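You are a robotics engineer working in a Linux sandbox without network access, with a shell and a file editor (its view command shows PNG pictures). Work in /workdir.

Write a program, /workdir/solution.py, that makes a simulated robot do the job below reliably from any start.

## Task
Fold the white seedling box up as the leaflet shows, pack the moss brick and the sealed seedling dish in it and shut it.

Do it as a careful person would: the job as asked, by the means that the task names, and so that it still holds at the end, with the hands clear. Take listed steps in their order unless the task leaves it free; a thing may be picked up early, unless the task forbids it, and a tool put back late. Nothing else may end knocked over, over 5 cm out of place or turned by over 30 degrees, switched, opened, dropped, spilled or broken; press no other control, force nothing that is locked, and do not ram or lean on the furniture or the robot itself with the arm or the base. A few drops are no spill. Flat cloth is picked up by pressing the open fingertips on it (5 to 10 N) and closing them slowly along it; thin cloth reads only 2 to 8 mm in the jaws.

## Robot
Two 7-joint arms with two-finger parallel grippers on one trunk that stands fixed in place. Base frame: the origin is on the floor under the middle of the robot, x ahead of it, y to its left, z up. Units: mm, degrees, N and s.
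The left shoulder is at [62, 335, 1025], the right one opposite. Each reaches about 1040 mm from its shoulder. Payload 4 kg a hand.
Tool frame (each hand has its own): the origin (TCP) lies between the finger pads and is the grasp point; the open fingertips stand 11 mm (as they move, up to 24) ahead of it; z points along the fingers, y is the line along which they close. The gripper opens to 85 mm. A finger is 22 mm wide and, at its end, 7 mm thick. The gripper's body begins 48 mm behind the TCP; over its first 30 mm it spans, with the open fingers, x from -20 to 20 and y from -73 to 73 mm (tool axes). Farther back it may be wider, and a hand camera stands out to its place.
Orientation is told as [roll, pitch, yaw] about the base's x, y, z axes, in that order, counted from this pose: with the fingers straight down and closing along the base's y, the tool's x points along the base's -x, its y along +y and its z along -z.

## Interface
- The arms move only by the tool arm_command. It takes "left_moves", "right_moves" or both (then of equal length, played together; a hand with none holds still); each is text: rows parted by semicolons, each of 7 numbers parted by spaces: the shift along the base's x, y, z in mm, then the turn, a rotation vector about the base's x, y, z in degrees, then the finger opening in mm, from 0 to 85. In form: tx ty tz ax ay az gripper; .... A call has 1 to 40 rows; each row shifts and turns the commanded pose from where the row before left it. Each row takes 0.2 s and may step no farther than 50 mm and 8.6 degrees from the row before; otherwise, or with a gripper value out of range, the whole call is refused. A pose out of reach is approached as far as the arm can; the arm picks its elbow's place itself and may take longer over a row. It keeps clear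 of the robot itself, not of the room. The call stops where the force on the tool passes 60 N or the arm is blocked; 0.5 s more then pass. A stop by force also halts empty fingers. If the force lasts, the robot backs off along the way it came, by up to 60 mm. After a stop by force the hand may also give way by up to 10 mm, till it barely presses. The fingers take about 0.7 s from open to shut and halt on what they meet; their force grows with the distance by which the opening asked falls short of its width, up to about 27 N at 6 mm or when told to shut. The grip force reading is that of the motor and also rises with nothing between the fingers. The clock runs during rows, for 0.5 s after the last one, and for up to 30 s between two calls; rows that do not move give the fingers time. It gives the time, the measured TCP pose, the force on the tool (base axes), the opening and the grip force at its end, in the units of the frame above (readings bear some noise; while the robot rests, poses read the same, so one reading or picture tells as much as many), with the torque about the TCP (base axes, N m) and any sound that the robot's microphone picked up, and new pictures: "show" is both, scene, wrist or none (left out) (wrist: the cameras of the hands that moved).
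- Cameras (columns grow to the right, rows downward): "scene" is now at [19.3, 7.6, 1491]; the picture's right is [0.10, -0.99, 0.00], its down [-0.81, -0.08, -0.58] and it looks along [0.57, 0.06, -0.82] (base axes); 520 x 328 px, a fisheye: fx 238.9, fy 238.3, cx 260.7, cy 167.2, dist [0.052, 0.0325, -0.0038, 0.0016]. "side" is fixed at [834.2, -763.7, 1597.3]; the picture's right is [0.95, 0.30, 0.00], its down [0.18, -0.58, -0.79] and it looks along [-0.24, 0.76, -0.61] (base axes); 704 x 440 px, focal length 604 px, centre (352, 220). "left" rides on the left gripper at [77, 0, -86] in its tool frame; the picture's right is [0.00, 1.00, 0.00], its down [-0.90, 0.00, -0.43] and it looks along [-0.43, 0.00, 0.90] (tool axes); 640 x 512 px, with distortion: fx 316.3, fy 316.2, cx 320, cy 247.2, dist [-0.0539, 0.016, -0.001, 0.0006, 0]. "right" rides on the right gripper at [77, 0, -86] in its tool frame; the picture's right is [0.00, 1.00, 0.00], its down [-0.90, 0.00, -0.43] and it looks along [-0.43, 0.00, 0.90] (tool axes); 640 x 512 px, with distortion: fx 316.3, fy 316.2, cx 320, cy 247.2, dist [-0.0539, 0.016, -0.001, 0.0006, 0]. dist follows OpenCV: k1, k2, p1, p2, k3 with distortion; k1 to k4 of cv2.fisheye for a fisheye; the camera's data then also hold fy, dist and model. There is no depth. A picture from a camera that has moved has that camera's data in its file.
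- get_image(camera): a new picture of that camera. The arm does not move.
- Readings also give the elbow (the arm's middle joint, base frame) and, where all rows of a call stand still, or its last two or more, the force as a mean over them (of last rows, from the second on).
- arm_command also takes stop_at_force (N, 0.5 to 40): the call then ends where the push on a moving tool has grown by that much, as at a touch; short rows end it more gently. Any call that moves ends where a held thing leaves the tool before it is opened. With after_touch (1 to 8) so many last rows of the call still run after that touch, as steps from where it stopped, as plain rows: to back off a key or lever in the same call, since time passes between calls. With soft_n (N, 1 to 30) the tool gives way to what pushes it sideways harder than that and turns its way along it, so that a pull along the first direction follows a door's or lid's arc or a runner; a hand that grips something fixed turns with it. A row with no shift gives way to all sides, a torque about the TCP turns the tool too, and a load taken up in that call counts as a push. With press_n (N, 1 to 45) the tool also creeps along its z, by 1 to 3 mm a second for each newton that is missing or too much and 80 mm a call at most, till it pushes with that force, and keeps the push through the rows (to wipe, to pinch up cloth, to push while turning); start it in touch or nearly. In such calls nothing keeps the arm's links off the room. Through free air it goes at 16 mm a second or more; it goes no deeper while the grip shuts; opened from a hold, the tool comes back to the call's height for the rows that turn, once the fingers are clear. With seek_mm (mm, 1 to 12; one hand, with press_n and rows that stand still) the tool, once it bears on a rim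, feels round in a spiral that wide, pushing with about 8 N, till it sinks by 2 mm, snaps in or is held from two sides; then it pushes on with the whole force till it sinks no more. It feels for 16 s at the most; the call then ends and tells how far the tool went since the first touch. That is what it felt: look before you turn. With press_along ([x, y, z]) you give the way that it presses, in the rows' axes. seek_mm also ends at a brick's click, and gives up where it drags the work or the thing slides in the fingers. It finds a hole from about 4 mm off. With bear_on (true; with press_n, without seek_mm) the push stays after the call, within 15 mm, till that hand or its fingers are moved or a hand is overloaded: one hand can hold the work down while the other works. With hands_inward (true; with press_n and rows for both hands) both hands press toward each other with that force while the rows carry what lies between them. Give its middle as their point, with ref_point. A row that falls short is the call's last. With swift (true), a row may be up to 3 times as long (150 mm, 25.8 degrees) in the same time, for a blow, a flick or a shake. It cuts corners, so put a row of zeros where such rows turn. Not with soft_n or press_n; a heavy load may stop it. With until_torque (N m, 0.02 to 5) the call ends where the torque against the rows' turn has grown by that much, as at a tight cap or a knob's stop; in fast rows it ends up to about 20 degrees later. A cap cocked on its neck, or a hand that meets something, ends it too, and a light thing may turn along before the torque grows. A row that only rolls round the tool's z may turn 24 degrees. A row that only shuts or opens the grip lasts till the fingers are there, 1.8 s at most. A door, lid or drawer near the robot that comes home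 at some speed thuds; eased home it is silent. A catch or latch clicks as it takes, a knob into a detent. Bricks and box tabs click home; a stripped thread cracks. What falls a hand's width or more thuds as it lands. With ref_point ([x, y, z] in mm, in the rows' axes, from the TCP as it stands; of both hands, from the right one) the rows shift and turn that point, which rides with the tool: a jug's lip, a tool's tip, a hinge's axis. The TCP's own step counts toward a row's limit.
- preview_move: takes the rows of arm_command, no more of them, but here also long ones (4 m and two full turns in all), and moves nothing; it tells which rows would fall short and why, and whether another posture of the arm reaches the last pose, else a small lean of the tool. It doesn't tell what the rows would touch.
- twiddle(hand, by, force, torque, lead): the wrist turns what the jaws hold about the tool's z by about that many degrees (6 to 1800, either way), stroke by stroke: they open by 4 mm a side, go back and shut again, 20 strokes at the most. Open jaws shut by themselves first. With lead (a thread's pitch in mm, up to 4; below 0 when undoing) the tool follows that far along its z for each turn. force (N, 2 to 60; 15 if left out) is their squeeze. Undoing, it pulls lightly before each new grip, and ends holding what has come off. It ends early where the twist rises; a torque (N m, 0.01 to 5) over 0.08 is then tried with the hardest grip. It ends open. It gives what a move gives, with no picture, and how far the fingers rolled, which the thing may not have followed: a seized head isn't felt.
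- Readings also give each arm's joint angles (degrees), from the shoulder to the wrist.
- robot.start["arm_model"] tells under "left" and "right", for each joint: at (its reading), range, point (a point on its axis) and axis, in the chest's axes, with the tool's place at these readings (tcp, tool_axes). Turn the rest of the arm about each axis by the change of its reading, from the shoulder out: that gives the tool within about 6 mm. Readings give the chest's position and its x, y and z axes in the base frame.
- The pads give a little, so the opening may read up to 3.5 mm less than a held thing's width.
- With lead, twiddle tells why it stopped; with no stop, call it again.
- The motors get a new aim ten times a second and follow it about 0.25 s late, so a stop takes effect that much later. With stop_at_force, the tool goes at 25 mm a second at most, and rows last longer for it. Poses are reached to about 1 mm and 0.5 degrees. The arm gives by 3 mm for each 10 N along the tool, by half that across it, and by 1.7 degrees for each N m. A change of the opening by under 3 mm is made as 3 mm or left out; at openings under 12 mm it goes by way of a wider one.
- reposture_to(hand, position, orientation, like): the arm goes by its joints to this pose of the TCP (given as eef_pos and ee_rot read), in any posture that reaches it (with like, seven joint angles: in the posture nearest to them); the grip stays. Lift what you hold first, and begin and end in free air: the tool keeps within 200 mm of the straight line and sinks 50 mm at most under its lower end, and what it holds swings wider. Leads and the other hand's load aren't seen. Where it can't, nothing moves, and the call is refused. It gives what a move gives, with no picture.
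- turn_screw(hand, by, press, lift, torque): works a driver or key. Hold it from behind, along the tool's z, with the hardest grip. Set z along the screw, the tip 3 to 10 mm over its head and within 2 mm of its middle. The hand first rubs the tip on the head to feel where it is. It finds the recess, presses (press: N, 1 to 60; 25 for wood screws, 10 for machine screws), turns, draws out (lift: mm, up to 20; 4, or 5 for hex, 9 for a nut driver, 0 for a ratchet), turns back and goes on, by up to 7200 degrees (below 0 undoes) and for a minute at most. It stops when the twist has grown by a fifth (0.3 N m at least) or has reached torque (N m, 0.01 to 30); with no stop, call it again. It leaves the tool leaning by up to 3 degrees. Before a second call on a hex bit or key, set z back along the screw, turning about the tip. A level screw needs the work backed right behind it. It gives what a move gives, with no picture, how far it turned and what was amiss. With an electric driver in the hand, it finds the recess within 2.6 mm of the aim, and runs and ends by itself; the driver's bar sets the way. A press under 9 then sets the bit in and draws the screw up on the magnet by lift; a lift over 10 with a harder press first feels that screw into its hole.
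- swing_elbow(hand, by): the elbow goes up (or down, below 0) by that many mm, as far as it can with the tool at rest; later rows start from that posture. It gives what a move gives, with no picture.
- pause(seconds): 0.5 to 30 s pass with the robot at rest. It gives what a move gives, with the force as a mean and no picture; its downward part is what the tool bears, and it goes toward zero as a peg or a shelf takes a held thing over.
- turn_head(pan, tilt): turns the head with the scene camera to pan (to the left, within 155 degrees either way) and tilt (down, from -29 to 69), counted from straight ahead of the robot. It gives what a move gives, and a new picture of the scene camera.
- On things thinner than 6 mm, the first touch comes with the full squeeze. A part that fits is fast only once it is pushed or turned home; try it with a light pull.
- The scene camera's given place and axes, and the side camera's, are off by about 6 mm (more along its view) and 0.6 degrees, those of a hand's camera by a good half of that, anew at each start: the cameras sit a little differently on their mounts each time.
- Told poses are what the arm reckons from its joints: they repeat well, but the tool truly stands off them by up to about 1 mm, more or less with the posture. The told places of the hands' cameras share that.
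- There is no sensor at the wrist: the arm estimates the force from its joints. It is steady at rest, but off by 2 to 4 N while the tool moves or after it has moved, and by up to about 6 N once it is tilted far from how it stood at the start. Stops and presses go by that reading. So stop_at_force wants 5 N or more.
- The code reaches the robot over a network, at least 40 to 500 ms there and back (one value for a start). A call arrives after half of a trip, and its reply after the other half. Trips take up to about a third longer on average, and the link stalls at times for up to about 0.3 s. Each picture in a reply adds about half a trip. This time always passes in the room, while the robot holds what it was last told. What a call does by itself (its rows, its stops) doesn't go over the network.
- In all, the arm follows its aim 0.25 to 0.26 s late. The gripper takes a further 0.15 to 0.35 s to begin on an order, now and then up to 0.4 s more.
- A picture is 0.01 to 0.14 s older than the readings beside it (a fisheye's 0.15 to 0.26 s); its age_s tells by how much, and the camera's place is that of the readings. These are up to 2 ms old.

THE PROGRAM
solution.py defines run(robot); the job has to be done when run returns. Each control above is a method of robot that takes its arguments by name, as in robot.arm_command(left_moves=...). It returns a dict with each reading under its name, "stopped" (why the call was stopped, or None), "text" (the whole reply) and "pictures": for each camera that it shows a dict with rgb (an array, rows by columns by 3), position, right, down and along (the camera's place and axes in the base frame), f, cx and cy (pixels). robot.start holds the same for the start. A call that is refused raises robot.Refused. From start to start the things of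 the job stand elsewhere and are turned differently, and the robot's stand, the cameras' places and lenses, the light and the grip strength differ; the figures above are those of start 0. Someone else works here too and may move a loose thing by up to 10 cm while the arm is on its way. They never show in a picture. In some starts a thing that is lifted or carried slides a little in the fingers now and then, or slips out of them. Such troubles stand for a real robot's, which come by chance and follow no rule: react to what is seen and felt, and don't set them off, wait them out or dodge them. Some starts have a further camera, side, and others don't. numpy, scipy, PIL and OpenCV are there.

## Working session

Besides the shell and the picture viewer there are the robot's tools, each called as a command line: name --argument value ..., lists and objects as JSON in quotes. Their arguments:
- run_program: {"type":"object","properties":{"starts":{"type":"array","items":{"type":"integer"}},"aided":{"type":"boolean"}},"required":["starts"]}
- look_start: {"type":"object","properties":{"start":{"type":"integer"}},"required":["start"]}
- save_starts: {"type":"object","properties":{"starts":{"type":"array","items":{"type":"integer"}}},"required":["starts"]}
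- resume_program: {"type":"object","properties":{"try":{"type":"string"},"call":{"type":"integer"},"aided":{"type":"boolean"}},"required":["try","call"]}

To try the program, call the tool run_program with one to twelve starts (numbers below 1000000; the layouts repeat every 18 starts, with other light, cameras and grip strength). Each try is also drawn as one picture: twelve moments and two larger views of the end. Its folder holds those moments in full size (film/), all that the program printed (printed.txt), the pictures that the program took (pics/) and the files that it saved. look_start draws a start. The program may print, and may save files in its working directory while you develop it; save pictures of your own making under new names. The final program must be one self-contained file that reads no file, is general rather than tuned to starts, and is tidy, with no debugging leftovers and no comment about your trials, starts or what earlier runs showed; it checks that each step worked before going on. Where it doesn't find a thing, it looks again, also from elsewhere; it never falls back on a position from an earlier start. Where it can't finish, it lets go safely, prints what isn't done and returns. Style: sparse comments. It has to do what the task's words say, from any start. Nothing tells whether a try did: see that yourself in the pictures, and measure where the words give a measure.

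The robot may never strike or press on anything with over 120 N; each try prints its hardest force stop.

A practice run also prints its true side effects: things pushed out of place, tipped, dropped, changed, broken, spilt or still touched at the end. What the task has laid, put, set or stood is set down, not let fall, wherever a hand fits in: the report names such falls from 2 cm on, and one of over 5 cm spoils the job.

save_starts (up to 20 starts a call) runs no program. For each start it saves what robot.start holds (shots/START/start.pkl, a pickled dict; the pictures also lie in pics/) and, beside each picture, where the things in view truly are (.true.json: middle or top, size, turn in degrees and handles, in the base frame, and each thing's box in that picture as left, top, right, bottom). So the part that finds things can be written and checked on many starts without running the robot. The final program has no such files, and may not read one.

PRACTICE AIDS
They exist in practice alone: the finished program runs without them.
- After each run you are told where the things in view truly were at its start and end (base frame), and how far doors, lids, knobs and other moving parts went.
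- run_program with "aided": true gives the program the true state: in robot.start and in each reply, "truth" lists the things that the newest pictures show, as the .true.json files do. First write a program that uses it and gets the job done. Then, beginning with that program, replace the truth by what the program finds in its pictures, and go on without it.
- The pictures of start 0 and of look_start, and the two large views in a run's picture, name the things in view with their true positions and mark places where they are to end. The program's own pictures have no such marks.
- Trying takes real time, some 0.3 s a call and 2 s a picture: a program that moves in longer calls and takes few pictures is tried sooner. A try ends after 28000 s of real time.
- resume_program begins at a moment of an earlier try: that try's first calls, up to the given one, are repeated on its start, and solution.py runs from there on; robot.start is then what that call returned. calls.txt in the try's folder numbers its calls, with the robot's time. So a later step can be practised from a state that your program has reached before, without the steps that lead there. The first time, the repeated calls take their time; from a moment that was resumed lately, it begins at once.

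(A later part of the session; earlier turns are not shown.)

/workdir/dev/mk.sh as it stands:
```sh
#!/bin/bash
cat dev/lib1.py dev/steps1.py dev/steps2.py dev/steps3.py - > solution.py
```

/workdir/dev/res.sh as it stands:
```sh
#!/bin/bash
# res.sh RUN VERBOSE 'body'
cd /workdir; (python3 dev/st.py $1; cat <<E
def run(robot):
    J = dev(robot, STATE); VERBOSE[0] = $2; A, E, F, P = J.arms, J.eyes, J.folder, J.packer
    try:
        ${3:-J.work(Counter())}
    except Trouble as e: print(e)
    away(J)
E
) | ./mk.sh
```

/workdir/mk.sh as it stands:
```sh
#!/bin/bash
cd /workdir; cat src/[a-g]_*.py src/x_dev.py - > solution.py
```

```bash
cd /workdir; cat src/f_zpack.py src/g_job.py src/x_dev.py src/d_xeyes.py
```

```text
# ---------------------------------------------------------------- packing

LOW, OVER_WALL = 24, 52  # heights at which an item is carried
DETOURS = [], [(170, 0)], [(220, 60)], [(220, 220), (200, 20)], [(90, 330), (220, 250), (200, 20)], [(150, -130)], [(60, -160)]


class Packer:
    def __init__(self, arms, eyes):
        self.arms, self.eyes = arms, eyes

    @staticmethod
    def grasp(item, xy, azimuth, lean, rise=0):
        """The pose with the ends of the pads on the item, whose foot is `rise` over the table."""
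        R = spin(azimuth) @ tool(0, lean)
        pads = np.array([xy[0], xy[1], TABLE + rise + 11 + abs(lean) / 12])
        return Pose(pads - (finger_reach(item.width) - 6) * R[:, 2], R, item.width + 22)

    def slot(self, item):
        return laid_out(self.eyes.box.place[None], [(item.slot, 2)])[0, 0]

    def fits(self, item, spot):
        """Whether the item lies where the lid's wings and flap pass it."""
        rim = np.array([cs(t) for t in range(0, 360, 45)]) * item.width / 2
        if item is BRICK:
            rim = mirrored([(item.length / 2, s * item.width / 2) for s in (-1, 1)])
        box = self.eyes.box
        local = (laid_out(spot[None], rim)[0] - box.place[:2]) @ spin(box.place[2])[:2, :2]
        return np.all(np.abs(local - [0, 2]) < [77, 50])

    def awkward(self, item, h, pose):
        """The arm's strain, and how near the hand comes to the other things, the other item and the card."""
        spheres = hand_spheres(pose)
        xy, radius = spheres[:, :2], spheres[:, 3]
        low = spheres[:, 2] - radius - TABLE
        others = {other: spot for other, spot in self.eyes.spots.items() if other is not item}
        to_things = np.maximum(self.eyes.bench.clearance(xy) - radius, low - THINGS_HEIGHT)
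        to_item = np.maximum(item_gap(xy, others) - radius, low - ITEM_HEIGHT)
        to_card = np.linalg.norm(spheres[:, None, :3] - self.eyes.box.points(), axis=2).min(1) - radius
        return (self.arms.linkage[h].strain(pose.p, pose.R) + excess(-to_things.min(), -6, 20)
                + excess(-min(to_item.min(), to_card.min()), -5, 8))

    def choose(self, item):
        """The hand, its azimuths at the item and in the tray, and its lean."""
        spot, yaw, options = self.eyes.spots[item], self.eyes.box.place[2], []

        def cost(h, xy, azimuth, lean):
            return max(self.awkward(item, h, self.grasp(item, xy, azimuth, lean, rise)) for rise in (0, 45, 90))

        for h in SIDE:
            for lean in (0, 10, -10, 20, -20, 30, -30):
                placing, there = min((cost(h, self.slot(item), azimuth, lean), azimuth) for azimuth in (yaw, yaw + 180))
                for here in spot[2] + np.arange(0, 360, 180 if item is BRICK else 20):
                    total = placing + cost(h, spot, here, lean) + (lean / 30) ** 2 + abs(wrap(there - here)) / 900
                    options.append((total, h, here, there, lean))
        return min(options)[1:]

    def route(self, item, h, here, there, lean):
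        """A low way to the slot, round the lid and the other things."""
        box, start, goal = self.eyes.box, self.eyes.spots[item][:2], self.slot(item)
        rolls = [self.arms.linkage[h].posture(*self.grasp(item, xy, azimuth, lean)[:2])[3]
                 for xy, azimuth in ((start, here), (goal, there))]
        turn = SIDE[h] * (rolls[1] - rolls[0])
        turn += wrap(there - here - turn)
        shares, options = np.linspace(0, 1, 25), []
        for via, s in [(via, s) for via in DETOURS for s in (-1, 1)]:
            corners = np.vstack([start, *[laid_out(box.place[None], [(s * u, v)])[0] for u, v in via], goal])
            lengths = np.r_[0, np.linalg.norm(np.diff(corners, axis=0), axis=1).cumsum()]
            way = np.transpose([np.interp(shares * lengths[-1], lengths, axis) for axis in corners.T])
            rises = np.clip(OVER_WALL + 55 - box.outside_tray(way), LOW, OVER_WALL)
            for turned_by in np.array([shares, np.minimum(3 * shares, 1), np.maximum(2 * shares - 1, 0)]):
                path = [self.grasp(item, xy, here + turn * share, lean, rise) for xy, share, rise in zip(way, turned_by, rises)]
                cost = np.array([self.awkward(item, h, pose) for pose in path])
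                cost += excess(-self.eyes.bench.clearance(way), -45, 20) + excess(-self.eyes.bench.inset(way), 0, 40)
                options.append((cost.max() + (cost.mean() + 0.2) * lengths[-1] / 100, path))
        return min(options, key=lambda option: option[0])[1]

    def take(self, item, h, pose):
        arms, above = self.arms, pose._replace(p=pose.p + 90 * Z)
        arms.free(h, above, pose._replace(p=pose.p + 25 * Z))
        if not arms.move(h, pose, stop_at_force=10):
            arms.grip(h, item.width - 7)
            self.note('grip', h)
            if abs(arms.width(h) - item.width + 1) < 4:
                return
            arms.grip(h, pose.g)
        arms.free(h, above)
        self.eyes.find(item, h)
        raise Trouble('the %s was not between the fingers' % item.name)

    def carry(self, h, path, **options):
        g = self.arms.aim[h].g
        return self.arms.move(h, *[pose._replace(g=g) for pose in path], step=25, carrying=True, **options)

    def set_down(self, item, h, pose):
        self.carry(h, [pose._replace(p=pose.p - 2 * Z)], stop_at_force=6)
        self.note('down', h)
        self.arms.grip(h, item.width + 12)
        self.arms.free(h, self.arms.shifted(h, 100 * Z))

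    def pack(self, item):
        arms, eyes = self.arms, self.eyes
        h, here, there, lean = self.choose(item)
        print('  ', h, here, there, lean)
        arms.park(OTHER[h])
        arms.travel({h: self.grasp(item, eyes.spots[item], here, lean, 90)}, 170)
        arms.mind_elbow(h)
        spot = eyes.find(item, h)
        if item is BRICK:
            here += wrap(spot[2] - here, 180)
        origin = self.grasp(item, spot, here, lean, CARD * (eyes.box.outside_tray(spot[:2]) < 0))
        path = self.route(item, h, here, there, lean)
        self.take(item, h, origin)
        try:
            self.carry(h, path)
            eyes.look([h])
        except Trouble:
            if arms.width(h) > item.width - 5:
                nearest = np.argmin([np.linalg.norm(pose.p - arms.aim[h].p) for pose in path])
                self.carry(h, path[nearest::-1])
                self.set_down(item, h, origin)
            else:
                eyes.spots[item][:2] = arms.tip(h)[:2]
            raise
        there += wrap(eyes.box.place[2] - there, 180)
        self.carry(h, [self.grasp(item, self.slot(item), there, lean, OVER_WALL)] * 2)
        self.note('over', h)
        eyes.spots[item] = np.r_[self.slot(item), there]
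        self.set_down(item, h, self.grasp(item, self.slot(item), there, lean))
        if self.fits(item, eyes.find(item, h)):
            eyes.packed.add(item)


# ---------------------------------------------------------------- the job

Step = namedtuple('Step', 'what stage action argument')
ATTEMPTS, SETBACKS = 5, 6


class Job:
    def __init__(self, robot):
        self.arms = Arms(robot)
        self.eyes = Eyes(self.arms)
        self.planner, self.packer = Planner(self.arms, self.eyes), Packer(self.arms, self.eyes)
        self.folder = Folder(self.arms, self.eyes, self.planner)

    def remaining(self):
        """The steps that the box and the items, as last seen, still need."""
        box, angle, folder, role = self.eyes.box, self.eyes.box.angle, self.folder, self.planner.role
        if not box.locked():
            flat = [h for h in SIDE if angle[h + ' side'] < 80 and angle[h + ' front ear'] + angle[h + ' back ear'] < 30]
            for h in sorted(flat, key=lambda h: self.planner.side_cost(box.place[None], h)[0]):
                yield Step('fold up the %s side' % h, TRAY if any(handles(box)) else BLANK, folder.fold_side, h)
            for h in SIDE:
                if min(angle[h + ' front ear'], angle[h + ' back ear']) < 65:
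                    yield Step('fold in the %s ears' % h, TRAY, folder.fold_ears, h)
            if angle['front'] < 18:
                yield Step('raise the front wall', TRAY, folder.raise_front, role('front'))
            yield Step('lock the front wall', TRAY, folder.roll_front, role('roll'))
        on_lid = [Step('fold in the %s wing' % h, LID_FOLDS, folder.fold_wing, h) for h in SIDE if angle[h + ' wing'] < 82]
        if angle['flap'] < 30:
            on_lid.append(Step('fold in the flap', LID_FOLDS, folder.fold_flap, role('flap')))
        if angle['back'] < 22 or on_lid and not box.tipped:
            yield Step('raise the back wall', LID_FOLDS, folder.raise_back, role('back'))
        yield from on_lid
        if box.tipped:
            yield Step('set the tray down', None, folder.set_tray_down, role('back'))
        for item in (BRICK, DISH):
            if item not in self.eyes.packed:
                yield Step('pack the ' + item.name, CLOSING, self.packer.pack, item)
        if not box.shut():
            yield Step('shut the lid', CLOSING, folder.shut_lid, role('shut'))

    def arrange(self, stage):
        """Move the box to where the arms and the table suit this stage."""
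        for _ in range(5):
            if stage is BLANK and (shift := self.planner.nudge()) is not None:
                self.folder.slide(shift)
            elif stage is not BLANK and (stroke := self.planner.plan(stage)):
                self.folder.drag(*stroke)
            else:
                return

    def withdraw(self):
        """Let go, rise straight off the work and park."""
        for h in SIDE:
            self.arms.anchor(h)
            opening = min(85, self.arms.width(h) + 14)
            self.arms.grip(h, opening)
            rises = [self.arms.shifted(h, rise * Z) for rise in (20, max(20, TABLE + 200 - self.arms.aim[h].p[2]))]
            self.arms.free(h, *map(self.arms.linkage[h].within_reach, rises))
        self.arms.park(*SIDE)

    def work(self, attempts):
        """Do step after step, until all is done or one has been tried too often."""
        arranged = None
        while step := next(self.remaining(), None):
            if step.stage not in (None, arranged):
                arranged = step.stage
                self.arrange(arranged)
                continue
            attempts[step.what] += 1
            if attempts[step.what] > ATTEMPTS:
                return
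            self.note(step)
            step.action(step.argument)

    def run(self):
        attempts = Counter()
        for setback in range(SETBACKS):
            try:
                if setback:
                    self.withdraw()
                if self.eyes.bench is None:
                    self.eyes.survey()
                elif setback:
                    self.eyes.relocate()
                self.work(attempts)
                break
            except (Trouble, self.arms.robot.Refused) as trouble:
                print('Setback:', trouble)
        try:
            self.withdraw()
        except (Trouble, self.arms.robot.Refused) as trouble:
            print('The hands are not clear:', trouble)
        left = [step.what for step in self.remaining()]
        print('Not done: ' + ', '.join(left) if left else 'The box is folded, packed and shut.')

# ---- dev only
import pickle
np.set_printoptions(precision=1, suppress=True, linewidth=200)
TN = {'back wall': 'back', 'front wall': 'front', 'inner wall': 'inner', 'wall top': 'top', 'lid flap': 'flap', 'left lid wing': 'left wing', 'right lid wing': 'right wing'}
def sh(k): return ''.join(x[0] for x in k.split()) if ' ' in k else k[:3].upper()
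class Tap:
    """Wraps the robot: keeps truth and logs."""
    def __init__(s, robot):
        s._r, s.start, s.Refused = robot, robot.start, robot.Refused
        s.T, s.was, s.log, s.n, s.fresh = {}, {}, [], 0, set()
        s.take(robot.start); s.aided = 'truth' in robot.start
    def take(s, r):
        for t in r.get('truth') or []:
            k = t['name'].replace('white seedling box', '').strip(); k = TN.get(k, k)
            s.T[k] = t; s.fresh.add(k)
    def __getattr__(s, name):
        f = getattr(s._r, name)
        def call(**kw):
            r = f(**kw); s.n += 1
            s.take(r)
            if r.get('stopped') and 'as much as' not in r['stopped']: print('  STOP', s.n, r['stopped'][:90])
            for l in r['text'].split('\n'):
                if 'short by' in l or any(x in l.lower() for x in ('sound', 'click', 'thud', 'heard')): print('  !!', s.n, l[:170])
            return r
        return call
    def state(s):
        T = s.T
        ang = {k: t['now'] for k, t in T.items() if 'now' in t}
        b = T['']; yaw = b['yaw']; tipped = b['tilt'] > 12
        if tipped:
            k, d = ('lid', 107.5) if 'lid' in s.fresh else ('back', 66.5)
            c = np.array(T[k]['pivot'], float) - spin(yaw) @ [0, d, 0]
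        else: c = b['centre']
        return np.array([c[0], c[1], yaw], float), tipped, ang
    def changes(s):
        pl, tp, ang = s.state()
        out = ' '.join('%s %.0f' % (sh(k), a) for k, a in sorted(ang.items()) if abs(a - s.was.get(k, 0)) > 1.9)
        s.was.update({k: a for k, a in ang.items() if abs(a - s.was.get(k, 0)) > 1.9})
        if np.abs(pl - s.was.get('pl', 0)).max() > 1.1: out = '@%.0f,%.0f,%.0f ' % tuple(pl) + out; s.was['pl'] = pl
        return out
    def wide(s):
        s.fresh = set()
        if getattr(s, 'has_side', True):
            try: return s.get_image(camera='side')
            except Exception: s.has_side = False
        s.get_image(camera='scene')
ITEMN = {BRICK: 'moss brick', DISH: 'sealed seedling dish'}
def enc(v): return dict(name=v.name, spheres=v.spheres, picture={**v.picture, 'rgb': cv2.imencode('.png', v.picture['rgb'])[1]})
def pack_box(b): return (b.place.copy(), dict(b.angle), b.tipped)
def dump(**rec):
    with open('looks2.pkl', 'ab') as f: pickle.dump(rec, f)
TRUST = [False]
class DevEyes(Eyes):
    """The real eyes, checked against the truth if there is one."""
    def view(s, name):
        if s.robot.n != getattr(s, 'last', -1): s.robot.fresh = set()
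        v = super().view(name); s.last = s.robot.n
        return v
    def truth(s, need=()):
        tap = s.robot
        if not tap.aided: return None
        if not tap.fresh >= {''} | set(need): tap.wide()
        pl, tp, ang = tap.state()
        return Box(pl, {k: ang.get(k, s.box.angle[k]) for k in HINGES}, tp)
    def fit(s, views, boxes, reach=14):
        err = None; box = boxes[0]; ranges = [k for k in HINGES if np.ptp([b.angle[k] for b in boxes]) > 0]
        try: super().fit(views, boxes, reach)
        except Trouble as e: err = e
        T = s.truth(ranges)
        dump(kind='fit', clock=s.arms.reply['clock'], n=s.robot.n, views=[enc(v) for v in views], mounts=s.mounts, prior=pack_box(box), boxes=[pack_box(b) for b in boxes], ranges=ranges, reach=reach, got=pack_box(s.box), true=T and pack_box(T), fresh=set(s.robot.fresh), err=err and str(err))
        if T:
            d = shifted_by(T, s.box); bad = {sh(k): (round(s.box.angle[k]), round(T.angle[k])) for k in HINGES if abs(s.box.angle[k] - T.angle[k]) > 9 and k in s.robot.fresh}
            if T.tipped != s.box.tipped: bad['tipped'] = T.tipped
            c = s.robot.changes() if VERBOSE[0] or ranges or reach > 14 else ''
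            if err or d > 4.5 or bad or c: print(' ', s.robot.n, c, *(['| ERR', err] if err else []), *(['| off', s.box.place - T.place] if d > 4.5 else []), *(['|', bad] if bad else []))
            if not TRUST[0]:
                if shifted_by(T, box) > 25 + 2 * (reach - 14) and err and reach < 35: raise err
                if err or d > 4.5 or bad: s.box = T
                return
        elif VERBOSE[0]: print('  ', s.robot.n, s.box.place, {sh(k): round(s.box.angle[k]) for k in ranges})
        if err: raise err
    def save(s):
        with open('state.pkl', 'wb') as f: pickle.dump(dict(mounts=s.mounts, bench=s.bench.__dict__, spots={i.name: v for i, v in s.spots.items()}), f)
    def survey(s):
        super().survey()
        T = s.truth(ITEMN.values()); s.save()
        if T: print('survey', s.box.place, s.box.place - T.place, *[s.spots[i][:2] - s.robot.T[k]['centre'][:2] for i, k in ITEMN.items()])
    def search(s, views, item, reach, cell):
        spot, contrast = super().search(views, item, reach, cell)
        t = s.robot.T.get(ITEMN[item])
        dump(kind='item', n=s.robot.n, views=[enc(v) for v in views], mounts=s.mounts, item=item.name, prior={i.name: v.copy() for i, v in s.spots.items()}, reach=reach, cell=cell, box=pack_box(s.box), true=t, got=spot)
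        print('  ', s.robot.n, item.name, spot, '%.2f' % contrast, *(['off', spot[:2] - t['centre'][:2], '%.0f' % wrap(spot[2] - t['yaw'], 180), 'z %.0f' % (t['centre'][2] - TABLE)] if t else []))
        return spot, contrast
VERBOSE = [0]; WATCH = ['front', 'top', 'inner', 'left front ear', 'right front ear', 'left side', 'right side']
def note(self, what, h, edge=MIDDLE):
    if not VERBOSE[0]: return
    w = Frame(self.eyes.box.place); tap = self.arms.robot
    if VERBOSE[0] > 1: tap.wide()
    if VERBOSE[0] > 2:
        for c in SIDE: tap.get_image(camera=c)
        what += ' (' + ' '.join(sh(k) for k in WATCH if k not in tap.fresh) + ')'
    print('  ', tap.n, what, h[0], w.local(self.arms.tip(h, edge)), w.axes.T @ self.arms.force(h), 'g', self.arms.width(h), tap.changes() if VERBOSE[0] > 1 else '')
Folder.note = Packer.note = note
Job.note = lambda s, step: print(s.arms.robot.n, step.action.__name__, step.argument[0] if isinstance(step.argument, str) else '')
def dev(robot, state=None, park=False):
    tap = Tap(robot); J = Job(tap)
    J.eyes.__class__ = DevEyes
    for h in SIDE:
        if J.arms.aim[h].g < 2: J.arms.aim[h] = J.arms.aim[h]._replace(g=0)
    if state:
        import base64, zlib
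        S = pickle.loads(zlib.decompress(base64.b85decode(state)))
        E = J.eyes; E.mounts = S['mounts']; E.bench = Bench.__new__(Bench); E.bench.__dict__.update(S['bench']); E.bench.room = np.float32(E.bench.room)
        past = [b for c, b in S['boxes'] if c <= robot.start['clock'] + 0.01]
        E.box = Box(*(past or [S["boxes"][0][1]])[-1])
        if park: J.withdraw()
        tap.wide(); E.box = E.truth()
        E.spots = {i: np.array([*tap.T[k]['centre'][:2], tap.T[k]['yaw']]) if k in tap.T else S['spots'][i.name] for i, k in ITEMN.items()}
        E.packed = {i for i in E.spots if J.packer.fits(i, E.spots[i])}
        E.save()
    return J
OFFSET = [0, 0, 0]; PAR = dict(end=141, dwell=[])
def away(J): J.arms.robot.turn_head(pan=150, tilt=-20)


# ---------------------------------------------------------------- keeping track

CALIBRATION_TOUR = (-70, 420), (20, 320), (110, 320)  # the camera's azimuth and distance
SHORT_TOUR = (-20, 340), (110, 340)


def shifted_by(before, after):
    """The farthest that a corner of the tray has gone."""
    return np.linalg.norm(middle(after) - middle(before)) + 1.9 * abs(wrap(after.place[2] - before.place[2]))


class Eyes:
    """Knows where the box and the items are."""

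    def __init__(self, arms):
        self.arms, self.robot = arms, arms.robot
        self.mounts = {name: np.zeros(6) for name in MOUNT_SLACK}
        self.box, self.outcomes, self.bench = Box((500, 0, -90)), [], None
        self.spots, self.packed = {}, set()

    def view(self, name):
        picture = self.robot.get_image(camera=name)['pictures'][name]
        return View(name, picture, self.arms.spheres(), self.mounts[name])

    def head_views(self):
        """With the hands out of the way: ahead, then to either side."""
        self.arms.park(*SIDE)
        for pan in (0, -40, 40):
            picture = self.robot.turn_head(pan=pan, tilt=55)['pictures']['scene']
            yield View('scene', picture, self.arms.spheres(), self.mounts['scene'])

    def spot_box(self, boxes):
        for view in self.head_views():
            box, merit = max((search_map(view, box) for box in boxes), key=lambda found: found[1])
            if merit > 0.4:
                return view, box
        raise Trouble('the box is not to be seen')

    def tour(self, target, stops):
        views = []
        for h in SIDE:
            for azimuth, distance in stops:
                self.arms.travel({h: self.arms.viewpoint(h, target, SIDE[h] * azimuth, distance)}, 200)
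                views.append(self.view(h))
            self.arms.park(h)
        return views

    def survey(self):
        """Find the flat blank, calibrate the cameras on it, and map the table."""
        head, box = self.spot_box([self.box])
        views = [head, *self.tour(middle(box) + spin(box.place[2]) @ (40 * Y), CALIBRATION_TOUR)]
        mounts = dict(self.mounts)
        box = refine(views, search_place(views[1:], box, 24), mounts, (14, 14, 8, 4, 2))
        if not all(confirmed([view], box, 0.7) for view in views):
            raise Trouble('the box has been moved')
        self.box, self.mounts, self.spots = box, mounts, {}
        for item, seen_in in ((BRICK, views[:1]), (DISH, views)):
            self.spots[item] = search_item(seen_in, item, np.array([550, -100]), 600, 4, avoid=self.spots.values())[0]
        self.bench = Bench(views, box, self.spots)

    def fit(self, views, boxes, reach=14):
        """Take the one of these boxes that the views bear out best. The first is the likeliest."""
        angles = {name: [box.angle[name] for box in boxes] for name in HINGES}
        fits = []
        for box in boxes:
            box = refine(views, search_place(views, box, reach))
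            folds = [name for name in box.loose_folds() if np.ptp(angles[name]) > 0]
            for name in folds:
                box = search_angle(views, box, name, min(angles[name]) - 12, max(angles[name]) + 12)
            fits.append(refine(views, box.but(angle=LOCKED if box.locked() else ())) if folds else box)
        box = fits[np.argmax([seen_merit(views, box) + 4 * (k == 0) for k, box in enumerate(fits)])]
        if not confirmed(views, box):
            raise Trouble('the box is not as expected')
        self.box = box

    def look(self, hands, reach=14):
        self.fit([self.view(h) for h in hands], [self.box], reach)

    def expect(self, *outcomes, tipped=None):
        """Name the angles that the next step should leave, and those that it may leave if it fails."""
        self.outcomes = [self.box.but(angle=outcome, tipped=tipped) for outcome in outcomes]

    def judge(self, hands=SIDE):
        """See which of the expected outcomes has come about, if any."""
        self.fit([self.view(h) for h in hands], [*(box.but(self.box.place) for box in self.outcomes), self.box])
        self.outcomes = []

    def relocate(self):
        """Look at the box afresh: where it last was, or else where the head sees it."""
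        boxes = [self.box, *self.outcomes]
        boxes += [box.but(tipped=not box.tipped) for box in boxes if box.angle['back'] > 15 and box.angle['lid'] < 20]
        try:
            self.fit(self.tour(middle(self.box), SHORT_TOUR), [box.but(self.box.place) for box in boxes], 30)
        except Trouble:
            _, found = self.spot_box(boxes)
            self.fit(self.tour(middle(found), SHORT_TOUR), [box.but(found.place) for box in boxes], 40)
        self.outcomes = []

    def loose(self):
        return {item: spot for item, spot in self.spots.items() if item not in self.packed}

    def search(self, views, item, reach, cell):
        spot, others = self.spots[item], [spot for other, spot in self.spots.items() if other is not item]
        floor = CARD * (self.box.outside_tray(spot[:2]) < 0)
        spot, _ = search_item(views, item, spot, reach, cell, floor=floor, avoid=others)
        return search_item(views, item, spot, 2 * cell, 1.5, spot[2] + np.arange(-8, 9, 2), floor)

    def find(self, item, h):
        """Measure an item from the hand above it. If it is gone, look for it from several places."""
        spot, contrast = self.search([self.view(h)], item, 24, 3)
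        if contrast > 0.25:
            self.spots[item] = spot
            return spot
        views = [next(self.head_views()), *self.tour(np.r_[self.spots[item][:2], TABLE], SHORT_TOUR)]
        for reach in (170, 600):
            spot, contrast = self.search(views, item, reach, 4)
            if contrast > 0.1:
                self.spots[item] = spot
                break
        raise Trouble('the %s was not where it had been' % item.name)
```

```bash
cd /workdir; cat src/e_plan.py src/d_vision.py
```

```text
# ---------------------------------------------------------------- where on the table to work

# For each step, the farthest poses of hands a and b: u, v, z, azimuth, lean toward u, lean toward v.
REACH = {
    'sides': [((135, 0, 60, 0, 0, 0), (-35, 0, 7, 180, -22, 0)), ((60, 0, 30, 0, 20, 0), (-35, 0, 90, 180, -22, 0)),
              ((140, -92, 18, 0, 10, 0), (-40, 0, 7, 180, -25, 0)), ((60, 90, 10, 0, 10, 0), (-40, 0, 7, 180, -25, 0))],
    'front': [((0, -150, 0, 90, 0, 0), (0, 5, 90, 90, 0, 30)), ((0, -175, 15, 90, 0, -20), (0, 5, 7, 90, 0, 30)),
              ((0, -60, 60, 90, 0, -20), (0, 5, 7, 90, 0, 30))],
    'roll': [((25, -160, 30, 0, 8, -18), (-20, 25, 90, 90, 0, 26)), ((25, -35, 40, 0, 8, 15), (-20, 25, 7, 90, 0, 26)),
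             ((38, -61, 27, 0, 20, 0), (-55, -60, 44, 90, -20, 0))],
    'back': [((0, -80, 30, 90, 0, -20), (0, 103, 90, 90, 0, 36)), ((0, 96, 133, 90, 0, -20), (0, 103, 7, 90, 0, 36))],
    'wings': [((125, 180, 60, 0, 0, 0), (-35, 180, 90, 180, -25, 0)), ((60, 180, 10, 0, 10, 0), (-35, 180, 7, 180, -25, 0))],
    'flap': [((32, 155, 7, 0, 30, 0), (-18, 275, 60, 90, 0, 0)), ((32, 155, 90, 0, 30, 0), (-18, 230, 20, 90, 0, 12))],
    'shut': [((86, -40, 26, 270, 0, -25), (-45, 220, 130, 90, 0, 6)), ((86, -35, 26, 270, 0, -25), (-45, -20, 120, 90, 0, 6)),
             ((44, -35, 55, 0, 6, -15), (0, 67, 32, 90, 0, 12))],
}
# Steps that are done on both sides, and how far the holding hand may be turned in them.
SWINGS = {'sides': (0, -30, 30, -60, 60), 'wings': (0, -30, 30, -60)}
THINGS_HEIGHT = 110

# The steps of a stage; then, on the +u side, points that need the table, that like it, that need room,
# and points from which the items should be a hand's width away.
Stage = namedtuple('Stage', 'steps props rests sweep aloof', defaults=[()])
BLANK = Stage(('sides',), [(35, 0)], [(135, 0)], [(150, 0)])
TRAY = Stage(('sides', 'front', 'roll'), [(65, -60), (65, 60), (20, -110)], [(135, 0), (0, -155), (60, -110)],
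             [(150, 0), (156, 92), (156, -92), (0, -185)])
LID_FOLDS = Stage(('back', 'wings', 'flap'), [(46, 0), (50, 75), (50, 190)], [(122, 180), (0, 268)],
                  [(142, 180), (18, 325), (0, -95)])
CLOSING = Stage(('shut',), [(75, -50), (65, 55)], [(86, -66), (86, 66)], [(118, -45), (50, 100), (85, 150), (60, 210)],
                [(65, -40), (65, 40), (90, 120), (90, 190), (30, 200)])


def laid_out(places, points):
    """The table positions of points given in the frames of these places."""
    (c, s), (u, v) = cs(places[:, 2:]), np.array(points, float).T
    return np.stack([places[:, :1] + c * u - s * v, places[:, 1:2] + s * u + c * v], -1)


def mirrored(points):
    return [(s * u, v) for u, v in points for s in (-1, 1)]


def way_between(start, goal, count=25):
    """Places on the way, turning about the middle of the blank."""
    first, last = laid_out(np.array([start, goal]), [(0, 54)])[:, 0]
    return np.array([[*laid_out(place[None], [(0, -54)])[0, 0], place[2]]
                     for place in np.linspace([*first, start[2]], [*last, goal[2]], count)])


def carried(pose, places):
    """A pose in the box's frame, at each of these places."""
    turns = Rotation.from_rotvec(np.outer(places[:, 2], Z), degrees=True).as_matrix()
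    return turns @ pose.p + places * [1, 1, 0], turns @ pose.R


def handles(box):
    """Poses, in the box's frame, that pinch a raised side."""
    R, t = box.but((0, 0, 0)).frames()
    for side, s in SIDE.items():
        k, angle = NAMES.index(side + ' side'), box.angle[side + ' side']
        if angle > 45:
            tip = R[k] @ (s * (HALF_U + 26), -10, 0) + t[k] - TABLE * Z
            yield from (Frame((0, 0, 0))(*tip, tool(azimuth, s * (90 - angle) / 2)) for azimuth in (90, 270))


class Planner:
    def __init__(self, arms, eyes):
        self.arms, self.eyes = arms, eyes

    def strain(self, h, p, R):
        """The arm's strain, and how near its camera comes to the other things."""
        camera = p + R @ CAMERA
        room = np.maximum(self.eyes.bench.clearance(camera[:, :2]), camera[:, 2] - TABLE - THINGS_HEIGHT)
        return self.arms.linkage[h].strain(p, R) + excess(-room, -35, 40)

    def effort(self, step, places, side, a, swing=0):
        """How hard this step is for the two arms at each place, with hand `a` on this side."""
        w, worst = Frame((0, 0, 0), side), 0
        for pair in REACH[step]:
            strain, limbs = (swing / 200) ** 2, []
            for h, spec, turn in zip((a, OTHER[a]), pair, (0, swing)):
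                p, R = carried(w(*spec[:3], spin(turn) @ tool(*spec[3:])), places)
                wrist, elbow, _, _ = self.arms.linkage[h].posture(p, R)
                strain = strain + self.strain(h, p, R)
                limbs.append(np.concatenate([np.linspace((p + 2 * wrist) / 3, wrist, 2), np.linspace(wrist, elbow, 5)[1:4]]))
            gap = np.linalg.norm(limbs[0][:, None] - limbs[1], axis=-1).min((0, 1))
            worst = np.maximum(worst, strain + excess(-gap, -150, 35))
        return worst

    def role(self, step):
        """The hand that had better be `a` in this step."""
        return min(SIDE, key=lambda a: self.effort(step, self.eyes.box.place[None], a, a)[0])

    def hands_for(self, step, side):
        """The hand that works on this side, the one that holds, and how far that one is turned."""
        options = [(a, swing) for a in SIDE for swing in SWINGS[step]]
        a, swing = min(options, key=lambda option: self.effort(step, self.eyes.box.place[None], side, *option)[0])
        return a, OTHER[a], spin(swing)

    def outline(self):
        """Points along the low edges of the box, in its own frame."""
        points = self.eyes.box.but((0, 0, 0)).points()
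        return points[points[:, 2] < TABLE + 30, :2]

    def crowding(self, places, points):
        xy = laid_out(places, points)
        gap = np.minimum(self.eyes.bench.clearance(xy), item_gap(xy, self.eyes.loose()) + 4)
        return excess(-gap.min(1), -24, 16) + excess(-gap, -5, 3).sum(1)

    def overhang(self, places, points, margin, scale):
        return excess(-self.eyes.bench.inset(laid_out(places, points)).min(1), -margin, scale)

    def cost(self, stage, places):
        cost = self.overhang(places, mirrored(stage.props), 22, 18)
        cost += np.minimum(self.overhang(places, mirrored(stage.rests), 15, 50), 0.5)
        held = cost < max(6, cost.min() + 1)
        cost[~held] += 1000
        cost[held] += self.crowding(places[held], np.vstack([mirrored(stage.sweep), self.outline()]))
        if stage.aloof:
            cost[held] += excess(-item_gap(laid_out(places[held], mirrored(stage.aloof)), self.eyes.loose()).min(1), -75, 30)
        for step in stage.steps:
            efforts = np.min([[self.effort(step, places[held], a, a, swing) for a in SIDE] for swing in SWINGS.get(step, [0])], 0)
            cost[held] += efforts.max(0) if step in SWINGS else efforts.min(0)
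        return cost

    def side_cost(self, places, side):
        """How hard it is to fold up this side of the flat blank."""
        facing = places + [0, 0, 180 * (side == 'left')]
        return (np.min([self.effort('sides', places, side, a, swing) for a in SIDE for swing in SWINGS['sides']], 0)
                + self.overhang(places, mirrored(BLANK.props), 30, 18) + self.crowding(facing, BLANK.sweep)
                + np.minimum(self.overhang(facing, BLANK.rests, 15, 50), 0.5))

    def nudge(self):
        """The shift that the flat blank needs before a side can be folded, or None."""
        shifts = np.mgrid[-120:121:10, -120:121:10, 0:1].reshape(3, -1).T
        places, length = self.eyes.box.place + shifts, np.linalg.norm(shifts, axis=1)
        cost = np.min([self.side_cost(places, side) for side in SIDE], 0) + self.crowding(places, self.outline())
        best = np.argmin(cost + (length > 0) + length / 200)
        return shifts[best] if length[best] else None

    def stroke(self, way):
        """The strain, hand and pinch with which the box is best drawn along this way."""
        return min(((self.strain(h, *carried(pinch, way)).max(), h, pinch) for pinch in handles(self.eyes.box) for h in SIDE),
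                   key=lambda option: option[0])

    def strokes(self, way):
        """The trouble of going this way, in one stroke or in two, and the first stroke."""
        crowding, half = self.crowding(way, self.outline()), len(way) // 2
        trouble = np.max(np.maximum(crowding - crowding[0], 0) + self.overhang(way, [(0, 50)], 50, 20))
        options = []
        for parts in ([way], [way[:half + 1], way[half:]]):
            strokes = [self.stroke(part) for part in parts]
            options.append((trouble + max(stroke[0] for stroke in strokes) / 2 + 0.15 * len(parts), (*strokes[0][1:], parts[0])))
        return min(options, key=lambda option: option[0])

    def plan(self, stage):
        """The next stroke toward a place that suits this stage; None if the box lies well enough."""
        start = self.eyes.box.place
        grid = np.mgrid[280:620:10, -340:340:10, -140:-30:5].reshape(3, -1).T.astype(float)
        cost = self.cost(stage, grid) + np.hypot(*(grid - start)[:, :2].T) / 600 + np.abs(wrap(grid[:, 2] - start[2])) / 200
        best = (self.cost(stage, start[None])[0] - 0.2, None)
        for k in np.argsort(cost)[:400:8]:
            turn = wrap(grid[k, 2] - start[2])
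            for goal in [np.r_[grid[k, :2], start[2] + t] for t in (turn, turn - 360 * np.sign(turn)) if abs(t) < 250]:
                if cost[k] < best[0]:
                    trouble, stroke = self.strokes(way_between(start, goal))
                    best = min(best, (cost[k] + trouble, stroke), key=lambda option: option[0])
        return best[1]


# ---------------------------------------------------------------- pictures

CELL = 4
MAP_X, MAP_Y = np.meshgrid(np.arange(100, 1040, CELL), np.arange(-760, 760, CELL), indexing='ij')
MAP = np.dstack([MAP_X, MAP_Y, np.full(MAP_X.shape, TABLE)])


def blur(image, sigma):
    return cv2.GaussianBlur(image, (0, 0), sigma)


def sample(image, pixels):
    flat = np.float32(pixels).reshape(-1, 2)
    grid = np.pad(flat, ((0, -len(flat) % 1000 or 1000), (0, 0))).reshape(-1, 1000, 2)
    values = cv2.remap(image, grid, None, cv2.INTER_LINEAR, borderMode=cv2.BORDER_REPLICATE)
    return values.reshape(-1, *image.shape[2:])[:len(flat)].reshape(*pixels.shape[:-1], *image.shape[2:])


def steps(white, sigma):
    """The direction and relative height of the steps up in an image."""
    smooth = np.log(blur(white, sigma))
    return np.dstack(np.gradient(smooth)[::-1]) * np.float32(2.5 * sigma)


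class View:
    """A picture and its camera. `spheres` (x, y, z, radius) stand for the arms, which hide what is behind them."""

    def __init__(self, name, picture, spheres, mount=np.zeros(6)):
        self.name, self.picture = name, picture
        self.rgb = picture['rgb'].astype(np.float32)
        red, green, blue = np.moveaxis(self.rgb + 20, 2, 0)
        self.white = np.sqrt(green) * (blue / red) ** 3  # the tint tells card from wood even in shade
        self.remount(mount)
        self.spheres = spheres[np.linalg.norm(spheres[:, :3] - self.eye, axis=1) > spheres[:, 3] + 5]
        self.slopes = {}

    def remount(self, mount):
        """Correct the told camera by a shift and a turn in its own axes."""
        told = np.array([self.picture[key] for key in ('right', 'down', 'along')])
        self.eye, self.axes = self.picture['position'] + mount[:3] @ told, turned(mount[3:]) @ told

    def pixels(self, points):
        c, k = self.picture, self.picture['dist']
        x, y, z = np.moveaxis((points - self.eye) @ self.axes.T, -1, 0)
        if c['model'] == 'fisheye':
            r = np.hypot(x, y) + 1e-9
            t = np.arctan2(r, z)
            scale = t * np.polyval([*k[3::-1], 1], t * t) / r
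            a, b = x * scale, y * scale
        else:
            x, y = x / np.maximum(z, 1), y / np.maximum(z, 1)
            r2 = np.minimum(x * x + y * y, 4)
            scale = np.polyval([k[4], k[1], k[0], 1], r2) + 2 * k[2] * y + 2 * k[3] * x
            a, b = x * scale + k[3] * r2, y * scale + k[2] * r2
        return np.stack([c['cx'] + c['f'] * a, c['cy'] + c['fy'] * b], -1)

    def inside(self, pixels):
        return np.all((pixels > 5) & (pixels < np.array(self.white.shape[::-1]) - 6), -1)

    def shows(self, points):
        ray, centres = points - self.eye, self.spheres[:, :3] - self.eye
        length = np.linalg.norm(ray, axis=-1, keepdims=True)
        along = (ray / length) @ centres.T
        foot = np.clip(along, 0, length)
        gap = (centres ** 2).sum(1) - 2 * foot * along + foot ** 2
        return self.inside(self.pixels(points)) & np.all(gap > self.spheres[:, 3] ** 2, -1)

    def scale(self, point):
        """Pixels to a millimetre at this point."""
        return self.picture['f'] / np.linalg.norm(point - self.eye, axis=-1)

    def support(self, pixels, outward, sigma):
        """From 0 to 1: how clearly the picture turns less white there in this direction."""
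        sigma = max(1, round(sigma))
        if sigma not in self.slopes:
            self.slopes[sigma] = steps(self.white, sigma)
        slope = sample(self.slopes[sigma], pixels)
        across = -(slope * outward).sum(-1)
        along = np.abs(slope[..., 0] * outward[..., 1] - slope[..., 1] * outward[..., 0])
        return np.tanh(np.maximum(across - along, 0) / 0.25) * self.inside(pixels)

    def edge_near(self, pixels, outward, reach):
        """The nearest step from white to darker along each direction, and whether there is one."""
        offsets = np.arange(-reach - 2, reach + 2.1, 0.5)
        along = outward[:, None, None, ::-1] * [1, -1] * np.array([-2, -1, 0, 1, 2])[:, None]
        line = sample(self.white, (pixels[:, None] + offsets[:, None] * outward[:, None])[:, :, None] + along).mean(2)
        drop = -ndimage.gaussian_filter1d(line, 1.6, order=1, mode='nearest') * 6 / line.max(1, keepdims=True)
        peak = (drop >= np.roll(drop, 1, 1)) & (drop >= np.roll(drop, -1, 1)) & (np.abs(offsets) <= reach)
        merit = np.where(peak, np.minimum(drop, 0.3) * (1 - 0.5 * np.abs(offsets) / reach), 0)
        rows, best = np.arange(len(pixels)), merit.argmax(1).clip(1, len(offsets) - 2)
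        before, top, after = (drop[rows, best + d] for d in (-1, 0, 1))
        shift = offsets[best] + 0.25 * (before - after) / np.minimum(before - 2 * top + after, -1e-6)
        return pixels + shift[:, None] * outward, merit[rows, best] > 0.045


# ---------------------------------------------------------------- fitting the box

Edges = namedtuple('Edges', 'panel local points pixels outward')


def card_along(frames, eye, points):
    """For each point and panel, where the ray to the point meets the panel: 1 is at the point."""
    R, t = frames
    start, way = np.einsum('kji,kj->ki', R, eye - t), np.einsum('kji,nj->nki', R, points - eye)
    share = -start[:, 2] / np.where(way[..., 2] == 0, 1e-9, way[..., 2])
    hit = start + share[..., None] * way
    hit[..., 2] = 1
    return np.where((np.einsum('nki,kei->nke', hit, HALF_PLANES) < 0.7).all(2) & (share > 0), share, np.inf)


def edges_in(view, box, names=NAMES):
    """The edge points of these panels at which the picture should turn from white to darker."""
    R, t = frames = box.frames()
    chosen = np.isin(EDGE_PANEL, [NAMES.index(name) for name in names])
    k, local, normal, across = (column[chosen] for column in (EDGE_PANEL, EDGE_POINT, EDGE_NORMAL, EDGE_ACROSS))
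    face = np.sign(((view.eye - t) * R[:, :, 2]).sum(1))
    fold = across >= 0
    local = local + CARD / 2 * (face[k, None] * Z + 0.7 * fold[:, None] * normal)
    points, out = np.einsum('nij,nj->ni', R[k], local) + t[k], np.einsum('nij,nj->ni', R[k], normal)
    sight, scale = unit(view.eye - points), view.scale(points)
    tangent = np.cross(out, R[k, :, 2])
    beyond = np.cross(tangent, sight)
    beyond = unit(beyond * np.sign((beyond * out).sum(1, keepdims=True) + 1e-9))

    own = np.arange(len(NAMES)) == k[:, None]
    hidden = (~own & (card_along(frames, view.eye, points) < 1 - 3 * scale[:, None] / view.picture['f'])).any(1)
    alone = np.isinf(card_along(frames, view.eye, points + 3 * beyond)).all(1)
    cut_shows = ~fold & (CARD * (sight * out).sum(1) * scale > 0.9)
    convex = (face[k] < 0) & ((R[k, :, 2] * R[across, :, 2]).sum(1) < 0.6)
    shaded = (face[across] < 0) & (R[k, 2, 2] < R[across, 2, 2] - 0.6)
    usable = np.where(fold, convex & (alone | shaded), alone | cut_shows | (across == -2))
    usable &= ~hidden & view.shows(points) & (np.linalg.norm(np.cross(tangent, sight), axis=1) > 0.4)

    pixels = view.pixels(points)
    run = unit(view.pixels(points + tangent) - pixels + 1e-9)
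    outward = run[:, ::-1] * [1, -1]
    outward *= np.sign(((view.pixels(points + beyond) - pixels) * outward).sum(1, keepdims=True))
    return Edges(*(column[usable] for column in (k, local, points, pixels, outward)))


def middle(box):
    return np.r_[box.place[:2], TABLE] + spin(box.place[2]) @ (150 * Y if box.tipped else 0 * Y)


def search_place(views, box, reach=14):
    """The place nearby at which the box's edges are best seen."""
    line, centre = np.linspace(-reach, reach, 15 if reach < 20 else 27), middle(box)
    shifts, turns = np.stack(np.meshgrid(line, line, [0]), -1).reshape(-1, 3), line / 2
    merit = -2 * ((shifts ** 2).sum(1) + 4 * turns[:, None] ** 2) / reach ** 2
    for view in views:
        edges = edges_in(view, box)
        points, outward = edges.points[::2], edges.outward[::2]
        for row, turn in zip(merit, turns):
            moved = (points - centre) @ spin(turn).T + centre + shifts[:, None]
            row += view.support(view.pixels(moved), outward, 0.7 * (line[1] - line[0]) * view.scale(centre)).sum(1)
    i, j = np.unravel_index(merit.argmax(), merit.shape)
    origin = centre + shifts[j] + spin(turns[i]) @ (np.r_[box.place[:2], TABLE] - centre)
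    box = box.but([*origin[:2], box.place[2] + turns[i]])
    return search_place(views, box) if reach > 14 else box


def seen_merit(views, box, names=NAMES):
    merit = 0
    for view in views:
        edges = edges_in(view, box, names)
        merit += (view.support(edges.pixels, edges.outward, 1.4 * view.scale(middle(box))) - 0.35).sum()
    return merit


def search_angle(views, box, name, low, high):
    """The angle of one fold at which the box is best seen. The present one is favoured."""
    names = family(name)
    if name == 'back' and box.tipped:
        names = [other for other in NAMES if other not in names]
    angles = np.arange(max(low, -55 * ('ear' in name)), high + 1, 1.5 if name in ('back', 'lid') else 3)
    boxes, doubts = [box.but(angle={name: angle}) for angle in angles], np.minimum(np.abs(angles - box.angle[name]) / 8, 4)
    merit = np.array([seen_merit(views, box, names) for box in boxes]) - doubts
    peaks = np.argsort(np.where(merit == ndimage.maximum_filter1d(merit, 3), -merit, np.inf))[:4]
    return boxes[max(peaks, key=lambda k: seen_merit(views, boxes[k]) - doubts[k])]


def least_squares(residuals, x):
    """A few robust Gauss-Newton steps. `residuals` gives the misses of measurements and of priors."""
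    for _ in range(4):
        misses, priors = residuals(x)
        now = np.r_[misses, priors]
        J = np.array([(np.concatenate(residuals(x + 0.01 * d)) - now) / 0.01 for d in np.eye(len(x))]).T
        weight = np.r_[1 / (1 + misses ** 2), np.ones(len(priors))]
        x = x - np.linalg.solve(J.T @ (J * weight[:, None]), J.T @ (weight * now))
    return x


def refine(views, box, mounts=None, reaches=(4, 2.5)):
    """Fit the place and the folds to the edges found nearby; with `mounts`, the cameras' mounts instead of the folds."""
    hinges = [] if mounts else box.loose_folds()
    first = np.r_[box.place, [box.angle[name] for name in hinges]]
    slack = np.r_[10, 10, 5, [0.3 if box.angle[name] < 6 else 2 for name in hinges]]
    x = first
    if mounts:
        x = np.r_[first, np.ravel(list(mounts.values())), np.zeros(3 * len(views))]
        first = np.r_[first, np.zeros(len(x) - 3)]
        slack = np.r_[slack, np.ravel([MOUNT_SLACK[name] for name in mounts]), np.full(3 * len(views), 0.15)]

    def unpack(x):
        if mounts:
            mounts.update(zip(mounts, x[3:].reshape(-1, 3)[:2 * len(mounts)].reshape(-1, 6)))
            for view, sway in zip(views, x[-3 * len(views):].reshape(-1, 3)):
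                view.remount(mounts[view.name] + np.r_[sway, 0, 0, 0])
        return box.but(x[:3], zip(hinges, x[3:]))

    def residuals(x):
        R, t = unpack(x).frames()
        misses = [((view.pixels(np.einsum('nij,nj->ni', R[e.panel], e.local) + t[e.panel]) - seen) * e.outward).sum(1)[found]
                  / max(1, 0.8 * view.scale(middle(box))) for view, e, seen, found in matches]
        return np.concatenate(misses), (x - first) / slack

    for reach in reaches:
        matches, now = [], unpack(x)
        for view in views:
            edges = edges_in(view, now)
            matches.append((view, edges, *view.edge_near(edges.pixels, edges.outward, max(2, reach * view.scale(middle(box))))))
        x = least_squares(residuals, x)
    return unpack(x)


MOUNT_SLACK = {'scene': [2, 2, 3, 0.2, 0.2, 0.2], **dict.fromkeys(SIDE, [1, 1, 1.5, 0.1, 0.1, 0.1])}


def evidence(views, box):
    """For each panel, how many of its edge points should show, and how many do."""
    due, seen = np.zeros((2, len(NAMES)))
    for view in views:
        edges = edges_in(view, box)
        found = view.edge_near(edges.pixels, edges.outward, max(1.5, 1.5 * view.scale(middle(box))))[1]
        due += np.bincount(edges.panel, minlength=len(NAMES))
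        seen += np.bincount(edges.panel[found], minlength=len(NAMES))
    return due, seen


def confirmed(views, box, share=0.55):
    due, seen = evidence(views, box)
    return seen.sum() > share * due.sum() + 10


def search_map(view, box):
    """The place anywhere on the table at which the box's outline is best seen, and how well."""
    slope = steps(sample(view.white, view.pixels(MAP)), 1.3)[..., ::-1] * np.float32(view.shows(MAP))[..., None]
    size = np.linalg.norm(slope, axis=2, keepdims=True) + 1e-6
    slope *= np.tanh(size / 0.2) / size
    unhidden, best, half = copy.copy(view), (-np.inf,), 80
    unhidden.spheres = view.spheres[:0]
    for yaw in range(-180, 180, 3):
        edges = edges_in(unhidden, box.but([*box.place[:2], yaw]))
        ray = edges.points - view.eye
        feet = view.eye + ray * (TABLE - view.eye[2]) / ray[:, 2:]
        outward = unit(np.stack([((view.pixels(feet + d) - edges.pixels) * edges.outward).sum(1) for d in (X, Y)], 1))
        cells = np.round((feet[:, :2] - box.place[:2]) / CELL).astype(int).clip(-half, half) + half
        kernel = np.zeros((2 * half + 1, 2 * half + 1, 2), np.float32)
        np.add.at(kernel, tuple(cells.T), -outward / len(feet))
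        merit = sum(cv2.filter2D(slope[..., k], -1, kernel[..., k], borderType=cv2.BORDER_CONSTANT) for k in (0, 1))
        i = np.unravel_index(merit.argmax(), merit.shape)
        best = max(best, (merit[i], MAP_X[i], MAP_Y[i], yaw))
    return box.but(best[1:]), best[0]
```

```bash
cd /workdir; ls runs | tail -5; ls runs/129_start34; cat runs/129_start34/printed.txt; sed -n '288,345p' runs/129_start34/calls.txt | cut -c1-200
```

```text
125_start22
126_start22
127_start22
128_start21
129_start34
calls.txt
film
film.png
looks2.pkl
pics
printed.txt
solution.py
state.pkl
survey [ 383.5 -232.  -114.9] [0.5 0.  0.1] [-2.  4.] [3. 3.]
18 fold_side l
  35 @383,-232,-115 lbe -44 lfe -44 ls 96
45 fold_side r
  63 @463,-256,-36 ls 93 rbe -44 rfe -44 rs 96
63 fold_ears r
  77 @467,-260,-36 rbe 86 rfe 87 rs 92
77 fold_ears l
  91 @468,-257,-36 lbe 87 lfe 87
91 raise_front r
  110 @470,-259,-36 FRO 38 INN 18 TOP 2
110 roll_front r
  STOP 120 stopped in row 25 (right hand): the held thing left the tool; the commanded pose is now th
  STOP 121 stopped in row 3 (right hand): the held thing left the tool; the commanded pose is now the
Setback: the front wall is not between the fingers
  STOP 130 stopped in row 3 (left hand): the held thing left the tool; the commanded pose is now the 
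  142 @472,-265,-36 FRO 50 INN 52 TOP 55 | {'TOP': (38, 55), 'INN': (64, 52)}
142 roll_front r
  145  | {'TOP': (41, 55), 'INN': (65, 52)}
  150  | {'TOP': (44, 55), 'INN': (67, 52)}
  !! 157 heard: click, click
  STOP 161 stopped in row 3 (left hand): the force on the tool passed its limit at 60 N (the readings
Setback: stopped in row 3 (left hand): the force on the tool passed its limit at 60 N (the readings are from after the stop); the commanded pose is now the measured one
  176 @457,-292,-33 FRO 89 INN 85 lfe 90 ls 91 rfe 90 TOP 94
176 raise_back r
  189 @459,-294,-32 BAC 35
189 fold_wing r
  205 @461,-296,-32 rw 99 | {'lw': (14, 0)}
205 fold_wing l
  208  | {'lw': (11, 0)}
  221 lw 99 | {'lw': (51, 99)}
221 fold_wing l
  224  | {'lw': (56, 99)}
  228  | {'lw': (53, 99)}
  235 lw 102
235 fold_flap r
  251 FLA 45
251 set_tray_down r
267 pack 
   right 48.0 -35.23528394013064 10
   270 moss brick [ 333. -479.   50.] 0.82 off [1. 1.] 1 z 8
  275  | off [-2.8  3.8 -0.3]
   280 moss brick [ 470.4 -184.   144. ] 0.65 off [0.4 2. ] 0 z 11
280 pack 
   right 300.0 -35.27446010401769 0
   283 seedling dish [ 600.5 -472.     0. ] 0.57 off [1.5 3. ] -46 z 8
   293 seedling dish [ 530.8 -226.7    0. ] 0.26 off [-3.2  6.3] -70 z 11
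293 shut_lid r
Setback: the flap is not inside the front wall
  332 @498,-211,-34 BAC 86 FLA 90 lbe 89 LID 82 rbe 89 rs 90 | {'FLA': (72, 90)}
332 shut_lid r
  335  | {'FLA': (72, 90)}
Setback: a finger has come down on something
  353 @501,-207,-34 lw 106 | {'FLA': (70, 90), 'rw': (82, 99)}
  356  | {'FLA': (70, 90), 'rw': (86, 99)}
Setback: a finger has come down on something
  373 FLA 84 lw 103 LID 96 | {'LID': (83, 96), 'FLA': (72, 84), 'rw': (86, 98)}
The box is folded, packed and shut.
288 778.4 s get_image
289 779.8 s arm_command
290 782.8 s arm_command
291 784.3 s arm_command
292 785.6 s arm_command
293 785.7 s get_image
294 789.9 s arm_command
295 790.1 s get_image
296 790.4 s get_image
297 792.1 s arm_command
298 794.4 s arm_command
299 796.3 s arm_command
300 797.2 s arm_command
301 802.2 s arm_command
302 804.3 s arm_command
303 805.8 s arm_command
304 806.9 s arm_command
305 810.4 s arm_command
306 812.0 s arm_command
307 813.2 s arm_command
308 814.9 s arm_command
309 815.8 s arm_command
310 816.7 s arm_command
311 817.5 s arm_command
312 818.4 s arm_command
313 819.3 s arm_command
314 820.2 s arm_command
315 821.0 s arm_command
316 822.9 s arm_command
317 825.4 s arm_command
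318 826.9 s arm_command
319 828.4 s arm_command
320 830.1 s arm_command
321 834.4 s arm_command
322 837.9 s arm_command
323 838.1 s get_image
324 843.2 s arm_command
325 843.4 s get_image
326 850.2 s arm_command
327 854.5 s arm_command
328 854.7 s get_image
329 859.9 s arm_command
330 860.0 s get_image
331 866.8 s arm_command
332 897.0 s get_image
333 901.7 s arm_command
334 901.8 s get_image
335 902.1 s get_image
336 903.7 s arm_command
337 905.0 s arm_command
338 907.3 s arm_command
339 908.9 s arm_command
340 910.6 s arm_command
341 911.7 s arm_command
342 915.2 s arm_command
343 918.6 s arm_command
344 918.8 s get_image
345 924.0 s arm_command
```

```bash
cd /workdir; cat dev/st.py; dev/res.sh 129_start34 2 "F.shut_lid('right')"
```

```text
import sys,pickle,zlib,base64,os,numpy as np
sys.path.insert(0,'/workdir/dev'); import sv
runs=sys.argv[1].split(',')
S=pickle.load(open(f'/workdir/runs/{runs[0]}/state.pkl','rb')); S['bench']['room']=np.uint8(S['bench']['room'].clip(0,120))
S['boxes']=[(r.get('clock',0),r['true'] or r['got']) for run in runs for r in sv.recs(f'/workdir/runs/{run}/looks2.pkl') if r['kind']=='fit']
print('STATE = %r'%base64.b85encode(zlib.compress(pickle.dumps(S))))
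```

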